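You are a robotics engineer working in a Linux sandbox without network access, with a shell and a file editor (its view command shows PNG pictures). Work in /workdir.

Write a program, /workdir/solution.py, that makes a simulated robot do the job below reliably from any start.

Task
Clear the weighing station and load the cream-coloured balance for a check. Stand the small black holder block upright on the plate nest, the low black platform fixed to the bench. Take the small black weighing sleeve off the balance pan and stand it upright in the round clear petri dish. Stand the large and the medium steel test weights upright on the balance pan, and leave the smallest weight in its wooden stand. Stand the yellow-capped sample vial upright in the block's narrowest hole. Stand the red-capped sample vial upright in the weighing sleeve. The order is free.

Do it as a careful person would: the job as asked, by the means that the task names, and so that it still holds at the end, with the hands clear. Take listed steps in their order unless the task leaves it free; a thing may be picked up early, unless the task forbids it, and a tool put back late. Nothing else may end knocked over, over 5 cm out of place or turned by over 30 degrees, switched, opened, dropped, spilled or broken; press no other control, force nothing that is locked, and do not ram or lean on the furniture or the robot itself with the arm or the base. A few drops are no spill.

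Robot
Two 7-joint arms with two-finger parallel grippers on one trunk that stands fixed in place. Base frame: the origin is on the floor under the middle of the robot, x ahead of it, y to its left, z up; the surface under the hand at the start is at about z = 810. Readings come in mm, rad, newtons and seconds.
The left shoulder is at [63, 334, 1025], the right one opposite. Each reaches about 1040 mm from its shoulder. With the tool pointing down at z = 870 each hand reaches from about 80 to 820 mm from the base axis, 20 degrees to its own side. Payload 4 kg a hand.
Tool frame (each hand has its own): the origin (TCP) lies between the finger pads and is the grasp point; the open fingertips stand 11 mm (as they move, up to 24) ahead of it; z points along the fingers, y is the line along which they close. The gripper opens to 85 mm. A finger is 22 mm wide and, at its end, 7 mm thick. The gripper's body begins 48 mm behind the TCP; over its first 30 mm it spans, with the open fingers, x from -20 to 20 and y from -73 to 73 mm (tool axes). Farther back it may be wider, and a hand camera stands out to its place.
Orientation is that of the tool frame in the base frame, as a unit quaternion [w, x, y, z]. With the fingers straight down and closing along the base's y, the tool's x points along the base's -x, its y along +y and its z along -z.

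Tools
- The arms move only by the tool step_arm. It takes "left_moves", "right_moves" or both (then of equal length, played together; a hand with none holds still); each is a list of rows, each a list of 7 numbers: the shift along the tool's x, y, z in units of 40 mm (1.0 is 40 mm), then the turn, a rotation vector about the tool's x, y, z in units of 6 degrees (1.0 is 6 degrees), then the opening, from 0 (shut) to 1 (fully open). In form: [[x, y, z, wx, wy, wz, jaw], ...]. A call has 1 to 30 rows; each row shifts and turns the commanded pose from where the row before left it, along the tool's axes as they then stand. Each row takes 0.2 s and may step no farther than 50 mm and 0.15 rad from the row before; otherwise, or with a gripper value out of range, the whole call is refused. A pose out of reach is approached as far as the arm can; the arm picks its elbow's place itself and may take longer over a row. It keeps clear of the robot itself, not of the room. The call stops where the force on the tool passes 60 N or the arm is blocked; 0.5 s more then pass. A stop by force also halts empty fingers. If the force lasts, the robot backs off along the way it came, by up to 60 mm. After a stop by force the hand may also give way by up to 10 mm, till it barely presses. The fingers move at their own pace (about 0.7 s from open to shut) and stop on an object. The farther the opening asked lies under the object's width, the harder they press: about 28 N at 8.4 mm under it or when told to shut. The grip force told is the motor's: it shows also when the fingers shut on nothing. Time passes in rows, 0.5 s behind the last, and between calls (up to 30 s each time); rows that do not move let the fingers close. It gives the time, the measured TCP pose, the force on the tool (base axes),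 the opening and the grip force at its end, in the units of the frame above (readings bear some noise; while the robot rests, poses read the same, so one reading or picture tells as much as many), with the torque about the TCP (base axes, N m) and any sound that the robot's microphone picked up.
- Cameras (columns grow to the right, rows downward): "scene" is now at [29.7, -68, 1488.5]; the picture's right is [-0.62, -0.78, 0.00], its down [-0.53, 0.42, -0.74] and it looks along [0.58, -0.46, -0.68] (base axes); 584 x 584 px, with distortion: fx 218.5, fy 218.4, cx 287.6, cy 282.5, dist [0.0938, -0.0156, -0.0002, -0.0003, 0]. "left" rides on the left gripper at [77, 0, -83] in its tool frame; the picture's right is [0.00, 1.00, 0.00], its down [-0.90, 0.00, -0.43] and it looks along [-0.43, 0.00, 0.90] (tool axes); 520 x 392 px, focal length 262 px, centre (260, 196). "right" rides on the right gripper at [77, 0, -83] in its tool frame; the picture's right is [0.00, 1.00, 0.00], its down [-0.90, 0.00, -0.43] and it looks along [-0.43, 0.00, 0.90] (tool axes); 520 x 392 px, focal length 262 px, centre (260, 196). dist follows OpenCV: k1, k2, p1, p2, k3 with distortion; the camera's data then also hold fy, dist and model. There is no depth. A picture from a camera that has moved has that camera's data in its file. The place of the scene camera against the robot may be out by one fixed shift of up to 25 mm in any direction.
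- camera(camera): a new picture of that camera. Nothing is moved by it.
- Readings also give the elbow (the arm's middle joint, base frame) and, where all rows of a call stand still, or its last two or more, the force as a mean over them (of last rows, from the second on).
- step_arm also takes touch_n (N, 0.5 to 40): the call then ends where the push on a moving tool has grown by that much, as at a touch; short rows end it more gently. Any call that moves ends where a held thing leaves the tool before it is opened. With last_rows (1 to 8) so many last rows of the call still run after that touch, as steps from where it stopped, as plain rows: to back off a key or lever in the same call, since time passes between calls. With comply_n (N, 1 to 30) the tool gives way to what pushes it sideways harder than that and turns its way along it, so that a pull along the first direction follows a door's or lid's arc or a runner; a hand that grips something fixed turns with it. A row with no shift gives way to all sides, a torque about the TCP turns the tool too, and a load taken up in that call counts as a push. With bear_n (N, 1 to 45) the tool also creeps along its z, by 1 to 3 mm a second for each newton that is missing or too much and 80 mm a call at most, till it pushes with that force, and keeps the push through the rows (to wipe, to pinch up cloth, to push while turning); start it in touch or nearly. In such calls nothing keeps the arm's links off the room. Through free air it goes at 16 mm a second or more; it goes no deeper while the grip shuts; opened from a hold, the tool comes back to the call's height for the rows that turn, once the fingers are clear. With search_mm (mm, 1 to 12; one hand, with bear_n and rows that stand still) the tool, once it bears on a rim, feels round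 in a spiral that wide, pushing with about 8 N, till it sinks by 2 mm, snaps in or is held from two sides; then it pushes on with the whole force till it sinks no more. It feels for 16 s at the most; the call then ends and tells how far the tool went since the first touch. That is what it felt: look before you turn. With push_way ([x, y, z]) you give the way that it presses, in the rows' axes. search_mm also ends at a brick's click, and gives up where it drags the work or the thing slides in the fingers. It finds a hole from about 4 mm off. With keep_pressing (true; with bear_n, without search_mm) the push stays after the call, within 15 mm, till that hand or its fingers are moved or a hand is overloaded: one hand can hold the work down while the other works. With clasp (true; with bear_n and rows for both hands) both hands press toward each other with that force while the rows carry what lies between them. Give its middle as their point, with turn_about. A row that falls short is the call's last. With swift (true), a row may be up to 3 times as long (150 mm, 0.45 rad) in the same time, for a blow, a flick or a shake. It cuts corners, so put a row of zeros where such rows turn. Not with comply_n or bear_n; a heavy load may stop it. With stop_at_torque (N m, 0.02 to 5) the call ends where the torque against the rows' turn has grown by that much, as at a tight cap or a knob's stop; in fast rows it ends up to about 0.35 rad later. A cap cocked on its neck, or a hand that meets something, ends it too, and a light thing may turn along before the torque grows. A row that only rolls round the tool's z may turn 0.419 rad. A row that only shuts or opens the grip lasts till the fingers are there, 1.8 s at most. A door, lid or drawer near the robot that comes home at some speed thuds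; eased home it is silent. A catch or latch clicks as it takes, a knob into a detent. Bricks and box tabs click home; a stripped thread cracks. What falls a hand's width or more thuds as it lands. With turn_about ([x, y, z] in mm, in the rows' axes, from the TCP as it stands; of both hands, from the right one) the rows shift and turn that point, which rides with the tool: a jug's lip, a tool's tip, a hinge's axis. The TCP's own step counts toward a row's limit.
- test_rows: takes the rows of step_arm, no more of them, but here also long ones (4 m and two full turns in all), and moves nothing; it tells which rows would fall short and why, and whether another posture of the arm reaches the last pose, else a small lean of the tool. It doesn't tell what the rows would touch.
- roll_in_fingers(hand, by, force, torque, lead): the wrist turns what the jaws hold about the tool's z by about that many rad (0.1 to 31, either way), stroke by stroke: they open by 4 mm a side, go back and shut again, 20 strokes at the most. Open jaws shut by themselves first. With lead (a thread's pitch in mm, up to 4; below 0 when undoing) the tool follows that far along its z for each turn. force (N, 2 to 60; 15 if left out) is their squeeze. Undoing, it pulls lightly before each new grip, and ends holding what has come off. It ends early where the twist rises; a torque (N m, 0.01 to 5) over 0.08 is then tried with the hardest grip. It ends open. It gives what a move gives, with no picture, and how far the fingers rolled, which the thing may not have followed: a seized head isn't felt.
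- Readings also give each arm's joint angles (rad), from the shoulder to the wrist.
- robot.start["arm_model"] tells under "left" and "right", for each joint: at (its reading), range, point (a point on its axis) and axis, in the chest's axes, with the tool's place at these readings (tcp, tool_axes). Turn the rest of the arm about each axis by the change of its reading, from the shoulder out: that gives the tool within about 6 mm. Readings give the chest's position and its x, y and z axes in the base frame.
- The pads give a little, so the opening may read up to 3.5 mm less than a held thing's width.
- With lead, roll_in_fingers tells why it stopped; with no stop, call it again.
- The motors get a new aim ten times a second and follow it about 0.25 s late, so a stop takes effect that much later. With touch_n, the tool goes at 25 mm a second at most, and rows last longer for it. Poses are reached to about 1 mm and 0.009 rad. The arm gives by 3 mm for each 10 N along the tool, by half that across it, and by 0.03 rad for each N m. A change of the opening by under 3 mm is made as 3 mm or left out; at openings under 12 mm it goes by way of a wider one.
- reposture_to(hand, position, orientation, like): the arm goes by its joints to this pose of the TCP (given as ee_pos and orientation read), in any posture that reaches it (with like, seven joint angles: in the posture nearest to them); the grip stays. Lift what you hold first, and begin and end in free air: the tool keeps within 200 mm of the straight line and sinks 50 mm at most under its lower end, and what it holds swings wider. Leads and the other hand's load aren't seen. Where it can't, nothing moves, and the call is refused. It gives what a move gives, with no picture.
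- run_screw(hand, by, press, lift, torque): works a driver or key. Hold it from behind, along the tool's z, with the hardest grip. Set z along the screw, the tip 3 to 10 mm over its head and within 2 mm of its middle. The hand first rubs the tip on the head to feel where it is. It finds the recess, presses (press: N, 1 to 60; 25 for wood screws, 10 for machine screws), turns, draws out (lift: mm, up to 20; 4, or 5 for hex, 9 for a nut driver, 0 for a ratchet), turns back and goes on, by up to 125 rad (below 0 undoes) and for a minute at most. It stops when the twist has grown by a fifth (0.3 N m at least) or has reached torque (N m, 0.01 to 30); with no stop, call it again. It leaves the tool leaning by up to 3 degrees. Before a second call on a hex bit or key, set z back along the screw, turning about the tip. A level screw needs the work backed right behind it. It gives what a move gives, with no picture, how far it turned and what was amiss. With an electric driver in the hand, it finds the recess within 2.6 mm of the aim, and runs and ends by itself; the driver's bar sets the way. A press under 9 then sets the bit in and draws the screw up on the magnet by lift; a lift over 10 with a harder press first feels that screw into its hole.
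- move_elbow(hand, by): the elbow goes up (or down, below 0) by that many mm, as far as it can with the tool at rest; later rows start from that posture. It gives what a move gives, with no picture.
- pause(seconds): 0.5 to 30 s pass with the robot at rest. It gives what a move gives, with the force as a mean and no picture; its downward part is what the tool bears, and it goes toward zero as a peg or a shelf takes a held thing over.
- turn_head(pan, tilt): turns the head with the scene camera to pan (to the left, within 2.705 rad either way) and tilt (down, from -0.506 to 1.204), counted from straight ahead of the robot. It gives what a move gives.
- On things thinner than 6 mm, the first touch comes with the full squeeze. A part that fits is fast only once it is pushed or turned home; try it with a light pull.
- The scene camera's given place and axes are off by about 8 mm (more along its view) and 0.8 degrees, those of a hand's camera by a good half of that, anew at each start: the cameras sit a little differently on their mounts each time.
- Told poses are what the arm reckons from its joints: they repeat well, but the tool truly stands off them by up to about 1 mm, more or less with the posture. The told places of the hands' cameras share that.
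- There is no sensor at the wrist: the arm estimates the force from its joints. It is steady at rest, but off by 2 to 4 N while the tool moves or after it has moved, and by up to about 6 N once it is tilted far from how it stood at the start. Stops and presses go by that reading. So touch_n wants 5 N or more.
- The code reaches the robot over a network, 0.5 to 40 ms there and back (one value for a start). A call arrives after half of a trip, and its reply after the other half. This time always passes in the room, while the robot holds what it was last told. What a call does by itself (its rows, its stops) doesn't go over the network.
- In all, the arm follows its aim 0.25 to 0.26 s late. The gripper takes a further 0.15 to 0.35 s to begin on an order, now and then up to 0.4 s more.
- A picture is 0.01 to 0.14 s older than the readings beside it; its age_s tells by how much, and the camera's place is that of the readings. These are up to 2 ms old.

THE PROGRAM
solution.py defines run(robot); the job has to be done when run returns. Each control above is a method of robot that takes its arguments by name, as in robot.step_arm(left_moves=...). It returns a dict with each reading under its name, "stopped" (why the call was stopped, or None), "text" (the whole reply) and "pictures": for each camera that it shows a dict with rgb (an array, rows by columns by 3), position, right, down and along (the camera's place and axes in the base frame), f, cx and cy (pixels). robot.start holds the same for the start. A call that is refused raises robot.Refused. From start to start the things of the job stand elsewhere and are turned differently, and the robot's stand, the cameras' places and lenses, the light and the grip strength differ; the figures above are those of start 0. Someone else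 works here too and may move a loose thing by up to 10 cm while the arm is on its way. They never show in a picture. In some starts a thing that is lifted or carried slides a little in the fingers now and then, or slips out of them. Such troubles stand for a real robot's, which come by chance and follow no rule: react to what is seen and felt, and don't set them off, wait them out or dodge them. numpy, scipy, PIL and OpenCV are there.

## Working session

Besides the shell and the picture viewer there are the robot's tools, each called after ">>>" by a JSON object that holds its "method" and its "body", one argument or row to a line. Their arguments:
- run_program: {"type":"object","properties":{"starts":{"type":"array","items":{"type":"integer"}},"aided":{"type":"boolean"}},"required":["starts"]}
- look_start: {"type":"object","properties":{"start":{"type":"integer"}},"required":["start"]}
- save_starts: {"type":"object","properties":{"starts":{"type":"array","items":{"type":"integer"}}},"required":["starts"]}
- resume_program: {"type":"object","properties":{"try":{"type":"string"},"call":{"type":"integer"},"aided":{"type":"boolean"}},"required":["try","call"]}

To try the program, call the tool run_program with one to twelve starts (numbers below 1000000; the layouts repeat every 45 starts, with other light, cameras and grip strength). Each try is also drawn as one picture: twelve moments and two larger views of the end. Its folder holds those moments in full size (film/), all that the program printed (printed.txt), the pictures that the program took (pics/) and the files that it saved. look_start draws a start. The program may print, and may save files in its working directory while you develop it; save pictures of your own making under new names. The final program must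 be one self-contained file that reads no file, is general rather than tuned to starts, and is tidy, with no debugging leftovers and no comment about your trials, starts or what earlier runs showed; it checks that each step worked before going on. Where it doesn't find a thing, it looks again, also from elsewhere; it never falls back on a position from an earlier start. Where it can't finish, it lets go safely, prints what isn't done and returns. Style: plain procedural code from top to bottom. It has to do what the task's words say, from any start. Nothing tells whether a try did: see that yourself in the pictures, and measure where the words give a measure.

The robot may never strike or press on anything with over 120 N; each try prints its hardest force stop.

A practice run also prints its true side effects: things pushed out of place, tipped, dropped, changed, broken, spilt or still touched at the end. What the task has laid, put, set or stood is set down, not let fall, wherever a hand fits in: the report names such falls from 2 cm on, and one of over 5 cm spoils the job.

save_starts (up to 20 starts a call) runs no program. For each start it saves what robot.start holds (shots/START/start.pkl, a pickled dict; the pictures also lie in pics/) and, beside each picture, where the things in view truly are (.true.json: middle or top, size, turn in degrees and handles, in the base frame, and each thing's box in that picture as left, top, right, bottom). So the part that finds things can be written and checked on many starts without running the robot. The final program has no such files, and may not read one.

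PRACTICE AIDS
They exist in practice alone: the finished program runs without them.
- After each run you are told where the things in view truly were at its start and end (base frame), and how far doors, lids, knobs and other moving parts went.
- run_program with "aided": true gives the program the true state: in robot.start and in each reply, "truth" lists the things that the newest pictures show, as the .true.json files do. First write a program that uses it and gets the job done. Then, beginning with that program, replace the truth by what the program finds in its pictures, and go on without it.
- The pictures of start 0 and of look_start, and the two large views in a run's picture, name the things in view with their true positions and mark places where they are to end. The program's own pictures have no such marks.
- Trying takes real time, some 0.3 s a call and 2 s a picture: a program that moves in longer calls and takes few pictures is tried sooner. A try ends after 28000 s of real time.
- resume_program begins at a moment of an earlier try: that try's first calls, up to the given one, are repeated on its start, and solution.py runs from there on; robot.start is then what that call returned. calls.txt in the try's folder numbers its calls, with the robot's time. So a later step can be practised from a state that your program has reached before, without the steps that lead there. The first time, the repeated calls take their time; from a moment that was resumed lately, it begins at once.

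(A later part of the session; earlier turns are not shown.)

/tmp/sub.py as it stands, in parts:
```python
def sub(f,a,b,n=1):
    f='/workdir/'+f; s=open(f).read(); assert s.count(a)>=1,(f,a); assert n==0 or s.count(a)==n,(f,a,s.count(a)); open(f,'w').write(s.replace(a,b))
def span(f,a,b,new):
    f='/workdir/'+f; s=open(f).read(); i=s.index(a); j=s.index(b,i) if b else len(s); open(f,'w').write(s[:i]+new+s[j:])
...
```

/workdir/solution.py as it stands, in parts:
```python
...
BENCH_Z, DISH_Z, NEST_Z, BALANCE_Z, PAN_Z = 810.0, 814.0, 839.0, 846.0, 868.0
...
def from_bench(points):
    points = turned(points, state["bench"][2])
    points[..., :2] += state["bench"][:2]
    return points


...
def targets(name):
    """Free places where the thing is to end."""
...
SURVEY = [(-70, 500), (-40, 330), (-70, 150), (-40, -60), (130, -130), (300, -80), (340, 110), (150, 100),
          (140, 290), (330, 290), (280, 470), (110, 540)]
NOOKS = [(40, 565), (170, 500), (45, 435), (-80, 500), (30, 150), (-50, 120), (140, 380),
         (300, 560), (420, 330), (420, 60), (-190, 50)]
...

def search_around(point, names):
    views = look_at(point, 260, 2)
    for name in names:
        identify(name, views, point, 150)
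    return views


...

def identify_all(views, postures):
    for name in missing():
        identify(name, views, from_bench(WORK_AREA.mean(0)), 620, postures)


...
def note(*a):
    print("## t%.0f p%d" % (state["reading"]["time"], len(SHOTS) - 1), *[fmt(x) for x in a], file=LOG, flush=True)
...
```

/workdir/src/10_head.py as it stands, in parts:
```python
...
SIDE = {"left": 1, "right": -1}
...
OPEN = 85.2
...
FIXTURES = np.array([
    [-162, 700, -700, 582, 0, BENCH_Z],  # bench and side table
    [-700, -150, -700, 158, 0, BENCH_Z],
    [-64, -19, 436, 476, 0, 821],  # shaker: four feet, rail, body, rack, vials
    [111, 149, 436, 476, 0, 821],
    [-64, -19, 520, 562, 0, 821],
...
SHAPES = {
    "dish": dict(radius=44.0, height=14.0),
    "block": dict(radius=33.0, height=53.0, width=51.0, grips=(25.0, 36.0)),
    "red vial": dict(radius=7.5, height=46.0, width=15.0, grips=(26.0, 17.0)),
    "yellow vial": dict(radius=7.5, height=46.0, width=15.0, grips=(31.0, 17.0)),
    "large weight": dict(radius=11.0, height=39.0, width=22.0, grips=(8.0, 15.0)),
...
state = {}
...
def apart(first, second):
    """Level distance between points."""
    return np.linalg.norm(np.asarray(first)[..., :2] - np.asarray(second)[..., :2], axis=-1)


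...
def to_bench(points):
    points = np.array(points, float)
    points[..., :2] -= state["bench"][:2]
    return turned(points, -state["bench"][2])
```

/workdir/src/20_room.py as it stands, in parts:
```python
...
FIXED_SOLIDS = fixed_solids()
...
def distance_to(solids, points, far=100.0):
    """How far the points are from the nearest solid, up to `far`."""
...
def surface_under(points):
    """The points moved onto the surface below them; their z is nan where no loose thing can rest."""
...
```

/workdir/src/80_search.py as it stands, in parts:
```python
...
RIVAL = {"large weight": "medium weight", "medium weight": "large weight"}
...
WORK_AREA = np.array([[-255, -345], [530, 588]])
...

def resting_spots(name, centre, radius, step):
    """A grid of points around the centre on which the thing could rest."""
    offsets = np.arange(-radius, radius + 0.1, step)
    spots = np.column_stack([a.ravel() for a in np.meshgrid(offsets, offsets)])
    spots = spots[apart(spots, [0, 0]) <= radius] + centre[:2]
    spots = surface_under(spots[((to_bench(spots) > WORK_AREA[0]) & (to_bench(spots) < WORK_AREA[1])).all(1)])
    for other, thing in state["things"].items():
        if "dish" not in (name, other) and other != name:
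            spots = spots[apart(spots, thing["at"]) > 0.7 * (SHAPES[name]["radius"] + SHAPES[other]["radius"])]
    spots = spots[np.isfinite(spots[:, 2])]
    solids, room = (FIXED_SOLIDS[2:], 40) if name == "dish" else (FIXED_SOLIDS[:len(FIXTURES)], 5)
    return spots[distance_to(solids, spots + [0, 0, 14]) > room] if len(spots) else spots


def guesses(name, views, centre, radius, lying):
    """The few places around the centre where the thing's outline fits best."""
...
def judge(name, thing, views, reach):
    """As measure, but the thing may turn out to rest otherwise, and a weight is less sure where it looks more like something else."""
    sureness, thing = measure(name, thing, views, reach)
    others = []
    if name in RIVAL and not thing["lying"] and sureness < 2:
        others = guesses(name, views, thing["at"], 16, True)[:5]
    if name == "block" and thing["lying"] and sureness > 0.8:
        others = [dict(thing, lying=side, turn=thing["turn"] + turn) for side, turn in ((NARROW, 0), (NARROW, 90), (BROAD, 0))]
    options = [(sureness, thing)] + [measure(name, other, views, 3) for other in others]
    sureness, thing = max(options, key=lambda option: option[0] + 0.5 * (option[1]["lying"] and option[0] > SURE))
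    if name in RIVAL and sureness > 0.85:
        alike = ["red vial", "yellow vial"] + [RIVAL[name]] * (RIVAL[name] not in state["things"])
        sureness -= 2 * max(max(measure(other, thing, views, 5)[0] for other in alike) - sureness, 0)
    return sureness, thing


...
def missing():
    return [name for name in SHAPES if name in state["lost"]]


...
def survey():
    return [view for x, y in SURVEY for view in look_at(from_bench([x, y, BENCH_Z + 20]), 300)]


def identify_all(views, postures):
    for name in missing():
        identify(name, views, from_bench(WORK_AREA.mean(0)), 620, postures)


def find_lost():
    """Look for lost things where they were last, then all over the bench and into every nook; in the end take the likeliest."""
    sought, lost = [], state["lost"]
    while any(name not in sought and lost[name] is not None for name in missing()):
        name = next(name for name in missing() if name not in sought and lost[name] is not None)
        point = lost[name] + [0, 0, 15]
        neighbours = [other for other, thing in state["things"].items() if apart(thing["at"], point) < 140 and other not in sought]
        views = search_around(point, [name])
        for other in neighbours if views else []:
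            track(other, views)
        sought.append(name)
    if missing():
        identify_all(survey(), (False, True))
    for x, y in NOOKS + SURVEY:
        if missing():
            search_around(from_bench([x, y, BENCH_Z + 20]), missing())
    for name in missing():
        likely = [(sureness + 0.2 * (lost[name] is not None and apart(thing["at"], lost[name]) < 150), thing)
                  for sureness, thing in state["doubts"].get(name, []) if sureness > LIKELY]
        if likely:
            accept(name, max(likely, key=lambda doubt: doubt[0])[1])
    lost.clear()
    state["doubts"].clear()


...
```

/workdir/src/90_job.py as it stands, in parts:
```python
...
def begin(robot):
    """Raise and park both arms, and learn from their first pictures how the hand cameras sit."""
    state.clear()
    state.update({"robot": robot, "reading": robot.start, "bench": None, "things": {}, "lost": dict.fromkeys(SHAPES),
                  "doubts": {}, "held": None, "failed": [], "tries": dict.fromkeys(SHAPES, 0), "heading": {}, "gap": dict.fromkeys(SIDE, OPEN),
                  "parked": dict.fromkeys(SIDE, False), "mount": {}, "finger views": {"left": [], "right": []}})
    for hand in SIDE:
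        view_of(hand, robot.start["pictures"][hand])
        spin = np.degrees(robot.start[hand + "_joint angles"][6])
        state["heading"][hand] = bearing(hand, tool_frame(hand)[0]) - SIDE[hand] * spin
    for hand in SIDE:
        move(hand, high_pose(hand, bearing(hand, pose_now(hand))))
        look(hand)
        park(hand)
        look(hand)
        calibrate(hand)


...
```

```bash
cd /workdir; cat dev/sub.py; cat dev/build.sh; python3 - <<'EOF'
exec(open('/workdir/dev/sub.py').read())
sub(Q, '''def resting_spots(name, centre, radius, step):
    """A grid of points around the centre on which the thing could rest."""
    offsets = np.arange(-radius, radius + 0.1, step)
    spots = np.column_stack([a.ravel() for a in np.meshgrid(offsets, offsets)])
    spots = spots[apart(spots, [0, 0]) <= radius] + centre[:2]
    spots = surface_under(spots[((to_bench(spots) > WORK_AREA[0]) & (to_bench(spots) < WORK_AREA[1])).all(1)])
    for other, thing in state["things"].items():
        if "dish" not in (name, other) and other != name:
            spots = spots[apart(spots, thing["at"]) > 0.7 * (SHAPES[name]["radius"] + SHAPES[other]["radius"])]
    spots = spots[np.isfinite(spots[:, 2])]
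    solids, room = (FIXED_SOLIDS[2:], 40) if name == "dish" else (FIXED_SOLIDS[:len(FIXTURES)], 5)
    return spots[distance_to(solids, spots + [0, 0, 14]) > room] if len(spots) else spots
''', '''def with_room(name, spots):
    """Those of the spots at which neither the equipment nor another thing is in the thing's way."""
    for other, thing in state["things"].items():
        if "dish" not in (name, other) and other != name:
            spots = spots[apart(spots, thing["at"]) > 0.7 * (SHAPES[name]["radius"] + SHAPES[other]["radius"])]
    solids, room = (FIXED_SOLIDS[2:], 40) if name == "dish" else (FIXED_SOLIDS[:len(FIXTURES)], 5)
    return spots[distance_to(solids, spots + [0, 0, 14]) > room] if len(spots) else spots


def resting_spots(name, centre, radius, step):
    """A grid of points around the centre on which the thing could rest."""
    offsets = np.arange(-radius, radius + 0.1, step)
    spots = np.column_stack([a.ravel() for a in np.meshgrid(offsets, offsets)])
    spots = spots[apart(spots, [0, 0]) <= radius] + centre[:2]
    spots = surface_under(spots[((to_bench(spots) > WORK_AREA[0]) & (to_bench(spots) < WORK_AREA[1])).all(1)])
    return with_room(name, spots[np.isfinite(spots[:, 2])])
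''')
sub(Q, '''    others = []
    if name in RIVAL and not thing["lying"] and sureness < 2:
        others = guesses(name, views, thing["at"], 16, True)[:5]
''', '''    others = []
    if name in RIVAL and not thing["lying"] and sureness < 2:
        others = guesses(name, views, thing["at"], 16, True)[:5]
        sureness *= len(with_room(name, thing["at"][None]))
''')
sub(Q, '''    if missing():
        identify_all(survey(), (False, True))
''', '''    for name in missing():
        state["searches"][name] += 1
        if state["searches"][name] > 2:
            del lost[name]
    if missing():
        identify_all(survey(), (False, True))
''')
sub(J, '''"doubts": {}, "held": None, "failed": [], "tries": dict.fromkeys(SHAPES, 0), "heading": {}, "gap": dict.fromkeys(SIDE, OPEN),
                  "parked"''', '''"doubts": {}, "held": None, "failed": [], "tries": dict.fromkeys(SHAPES, 0), "searches": dict.fromkeys(SHAPES, 0),
                  "heading": {}, "gap": dict.fromkeys(SIDE, OPEN),
                  "parked"''')
EOF
grep -n "def begin" -A 8 src/90_job.py; cat src/20_room.py | sed -n 1,80p
```

```text
def sub(f,a,b,n=1):
    f='/workdir/'+f; s=open(f).read(); assert s.count(a)>=1,(f,a); assert n==0 or s.count(a)==n,(f,a,s.count(a)); open(f,'w').write(s.replace(a,b))
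def span(f,a,b,new):
    f='/workdir/'+f; s=open(f).read(); i=s.index(a); j=s.index(b,i) if b else len(s); open(f,'w').write(s[:i]+new+s[j:])
H,R,P,M,L,S,F,Q,J=['src/'+n+'.py' for n in '10_head 20_room 30_plan 40_move 50_look 60_see 70_find 80_search 90_job'.split()]
#!/bin/bash
cd /workdir
if [ "$1" = final ]; then cat src/[1-9]*.py > solution.py
else cat src/[1-9]*.py dev/wrap.py $1 > solution.py; fi
python3 -c "import ast;ast.parse(open('/workdir/solution.py').read())"
191:def begin(robot):
192-    """Raise and park both arms, and learn from their first pictures how the hand cameras sit."""
193-    state.clear()
194-    state.update({"robot": robot, "reading": robot.start, "bench": None, "things": {}, "lost": dict.fromkeys(SHAPES),
195-                  "doubts": {}, "held": None, "failed": [], "tries": dict.fromkeys(SHAPES, 0), "searches": dict.fromkeys(SHAPES, 0),
196-                  "heading": {}, "gap": dict.fromkeys(SIDE, OPEN),
197-                  "parked": dict.fromkeys(SIDE, False), "mount": {}, "finger views": {"left": [], "right": []}})
198-    for hand in SIDE:
199-        view_of(hand, robot.start["pictures"][hand])
# ---------------------------------------------------------------- the arm and the room around it

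def axes_of(heading, tilt, lean=0.0):
    """The tool's axes as columns."""
    heading, tilt, lean = (np.radians(angle)[..., None] for angle in np.broadcast_arrays(heading, tilt, lean))
    ahead = np.cos(heading) * [1, 0, 0] + np.sin(heading) * [0, 1, 0]
    up = np.cos(lean) * [0, 0, 1] + np.sin(lean) * np.cross(ahead, [0, 0, 1])
    x, z = np.cos(tilt) * ahead + np.sin(tilt) * up, np.sin(tilt) * ahead - np.cos(tilt) * up
    return np.stack([x, np.cross(z, x), z], -1)


def axes_at(poses):
    return axes_of(*np.moveaxis(poses[..., 3:], -1, 0))


def shoulder(hand):
    return np.array([60.0, 330.0 * SIDE[hand], 1025.0])


def bearing(hand, points):
    offset = np.asarray(points)[..., :2] - shoulder(hand)[:2]
    return np.degrees(np.arctan2(offset[..., 1], offset[..., 0]))


def unwound(hand, poses):
    """The same poses with the heading that the wrist reaches without passing its stop."""
    poses = np.array(poses, float)
    poses[..., 3] = bearing(hand, poses) + wrap(poses[..., 3] - bearing(hand, poses))
    return poses


def angle_about(axis, start, end):
    return np.arctan2((np.cross(start, end) * axis).sum(-1), (start * end).sum(-1))


def posture(hand, poses):
    """Elbow, wrist and joint angles of the arm that holds these poses with its elbow up."""
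    axes = axes_at(poses)
    tool = axes[..., 2]
    wrist = poses[..., :3] - HAND_LENGTH * tool
    line = wrist - shoulder(hand)
    span = np.clip(np.linalg.norm(line, axis=-1, keepdims=True), 120, UPPER_ARM + FOREARM - 0.1)
    line = unit(line)
    up = unit([0, 0, 1] - line * line[..., 2:])
    along = (UPPER_ARM ** 2 - FOREARM ** 2 + span ** 2) / (2 * span)
    upper = along * line + np.sqrt(UPPER_ARM ** 2 - along ** 2) * up
    elbow = shoulder(hand) + upper
    fore, hinge = unit(wrist - elbow), np.cross(up, line)
    bend = unit(np.cross(fore, tool))
    side = SIDE[hand]
    joints = np.stack([-side * np.radians(bearing(hand, wrist)),
                       angle_about(hinge, np.array([0, 0, 1.0]), unit(upper)),
                       np.zeros(line.shape[:-1]),
                       angle_about(hinge, unit(upper), fore),
                       side * angle_about(fore, hinge, bend),
                       angle_about(bend, fore, tool),
                       side * angle_about(tool, bend, -axes[..., 1])], -1)
    return elbow, wrist, joints


def strain(hand, poses):
    """0 for an easy posture, 1 at the end of what the arm can do."""
    elbow, wrist, joints = posture(hand, poses)
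    span, line = np.linalg.norm(wrist - shoulder(hand), axis=-1), unit(wrist - shoulder(hand))
    hand_angle, forearm_angle = (np.arccos(np.clip((unit(part) * line).sum(-1), -1, 1)) for part in (poses[..., :3] - wrist, wrist - elbow))
    least_bend = hand_angle - forearm_angle  # wherever the elbow swings; at 0 the wrist may flip over
    roll, bend, spin = np.abs(np.moveaxis(joints[..., 4:], -1, 0))
    spin = np.where(roll < 2, spin, np.radians(abs(poses[..., 3] - bearing(hand, poses))) + 1.5)
    return np.max([0 * span, (span - 640) / 94.5, (380 - span) / 95, (260 - apart(poses, shoulder(hand))) / 90,
                   (0.3 - joints[..., 1]) / 0.25,
                   (0.5 - least_bend) / 0.55, (bend - 1.7) / 0.25, (roll - 1.2) / 2.1, (spin - 1.6) / 1.1,
                   abs(poses[..., 3] - bearing(hand, poses)) / 40 - 3,
                   (-SIDE[hand] * bearing(hand, wrist) - 55) / 30,
                   (SIDE[hand] * bearing(hand, wrist) - 100) / 30], axis=0)


def fingertip(gap):
    return np.sqrt(57.4 ** 2 - (gap / 2 - 5.6) ** 2) - 32.9
```

```bash
cd /workdir; python3 - <<'EOF'
exec(open('/workdir/dev/sub.py').read())
sub(Q, '''    for name in missing():
        state["searches"][name] += 1
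        if state["searches"][name] > 2:
            del lost[name]
    if missing():
        identify_all(survey(), (False, True))
    for x, y in NOOKS + SURVEY:
        if missing():
            search_around(from_bench([x, y, BENCH_Z + 20]), missing())
    for name in missing():
''', '''    if worth_seeking():
        identify_all(survey(), (False, True))
    for x, y in NOOKS + SURVEY:
        if worth_seeking():
            search_around(from_bench([x, y, BENCH_Z + 20]), worth_seeking())
    for name in missing():
        state["misses"][name] += 1
''')
sub(Q, '''def search_around(point, names):''', '''def worth_seeking():
    """The missing things for which the whole bench has not yet been searched twice in vain."""
    return [name for name in missing() if state["misses"][name] < 2]


def search_around(point, names):''')
sub(Q, '''def identify_all(views, postures):
    for name in missing():''', '''def identify_all(views, postures):
    for name in worth_seeking():''')
span(J, '''    state.update({"robot": robot''', '''    for hand in SIDE:
        view_of''', '''    state.update({"robot": robot, "reading": robot.start, "bench": None, "things": {}, "lost": dict.fromkeys(SHAPES), "doubts": {},
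                  "held": None, "failed": [], "tries": dict.fromkeys(SHAPES, 0), "misses": dict.fromkeys(SHAPES, 0),
                  "heading": {}, "gap": dict.fromkeys(SIDE, OPEN), "parked": dict.fromkeys(SIDE, False),
                  "mount": {}, "finger views": {"left": [], "right": []}})
''')
EOF
dev/build.sh final; python3 - <<'EOF'
import ast,re
s=open('/workdir/solution.py').read()
t=ast.parse(s)
names=[n.name for n in t.body if isinstance(n,ast.FunctionDef)]
for n in t.body:
    if isinstance(n,ast.Assign):
        for x in ast.walk(n.targets[0]):
            if isinstance(x,ast.Name): names.append(x.id)
for n in names:
    if len(re.findall(r'\b'+n+r'\b',s))<2: print('unused',n)
print(len(s.splitlines()), max(len(l) for l in s.splitlines()), [w for w in ('truth','open(','note(','pickle','print(') if w in s])
import builtins
defined=set(names)|set(dir(builtins))|{'cv2','np','least_squares','Rotation'}
for f in t.body:
    if isinstance(f,ast.FunctionDef):
        loc={a.arg for x in ast.walk(f) if isinstance(x,ast.arguments) for a in x.args+x.kwonlyargs+([x.vararg] if x.vararg else [])+([x.kwarg] if x.kwarg else [])}
        loc|={x.id for x in ast.walk(f) if isinstance(x,ast.Name) and isinstance(x.ctx,ast.Store)}|{x.name for x in ast.walk(f) if isinstance(x,ast.FunctionDef)}
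        for x in ast.walk(f):
            if isinstance(x,ast.Name) and isinstance(x.ctx,ast.Load) and x.id not in loc|defined: print('undefined',f.name,x.id)
EOF
cp solution.py dev/final_3.py
```

```text
unused run
1595 148 ['print(']
```

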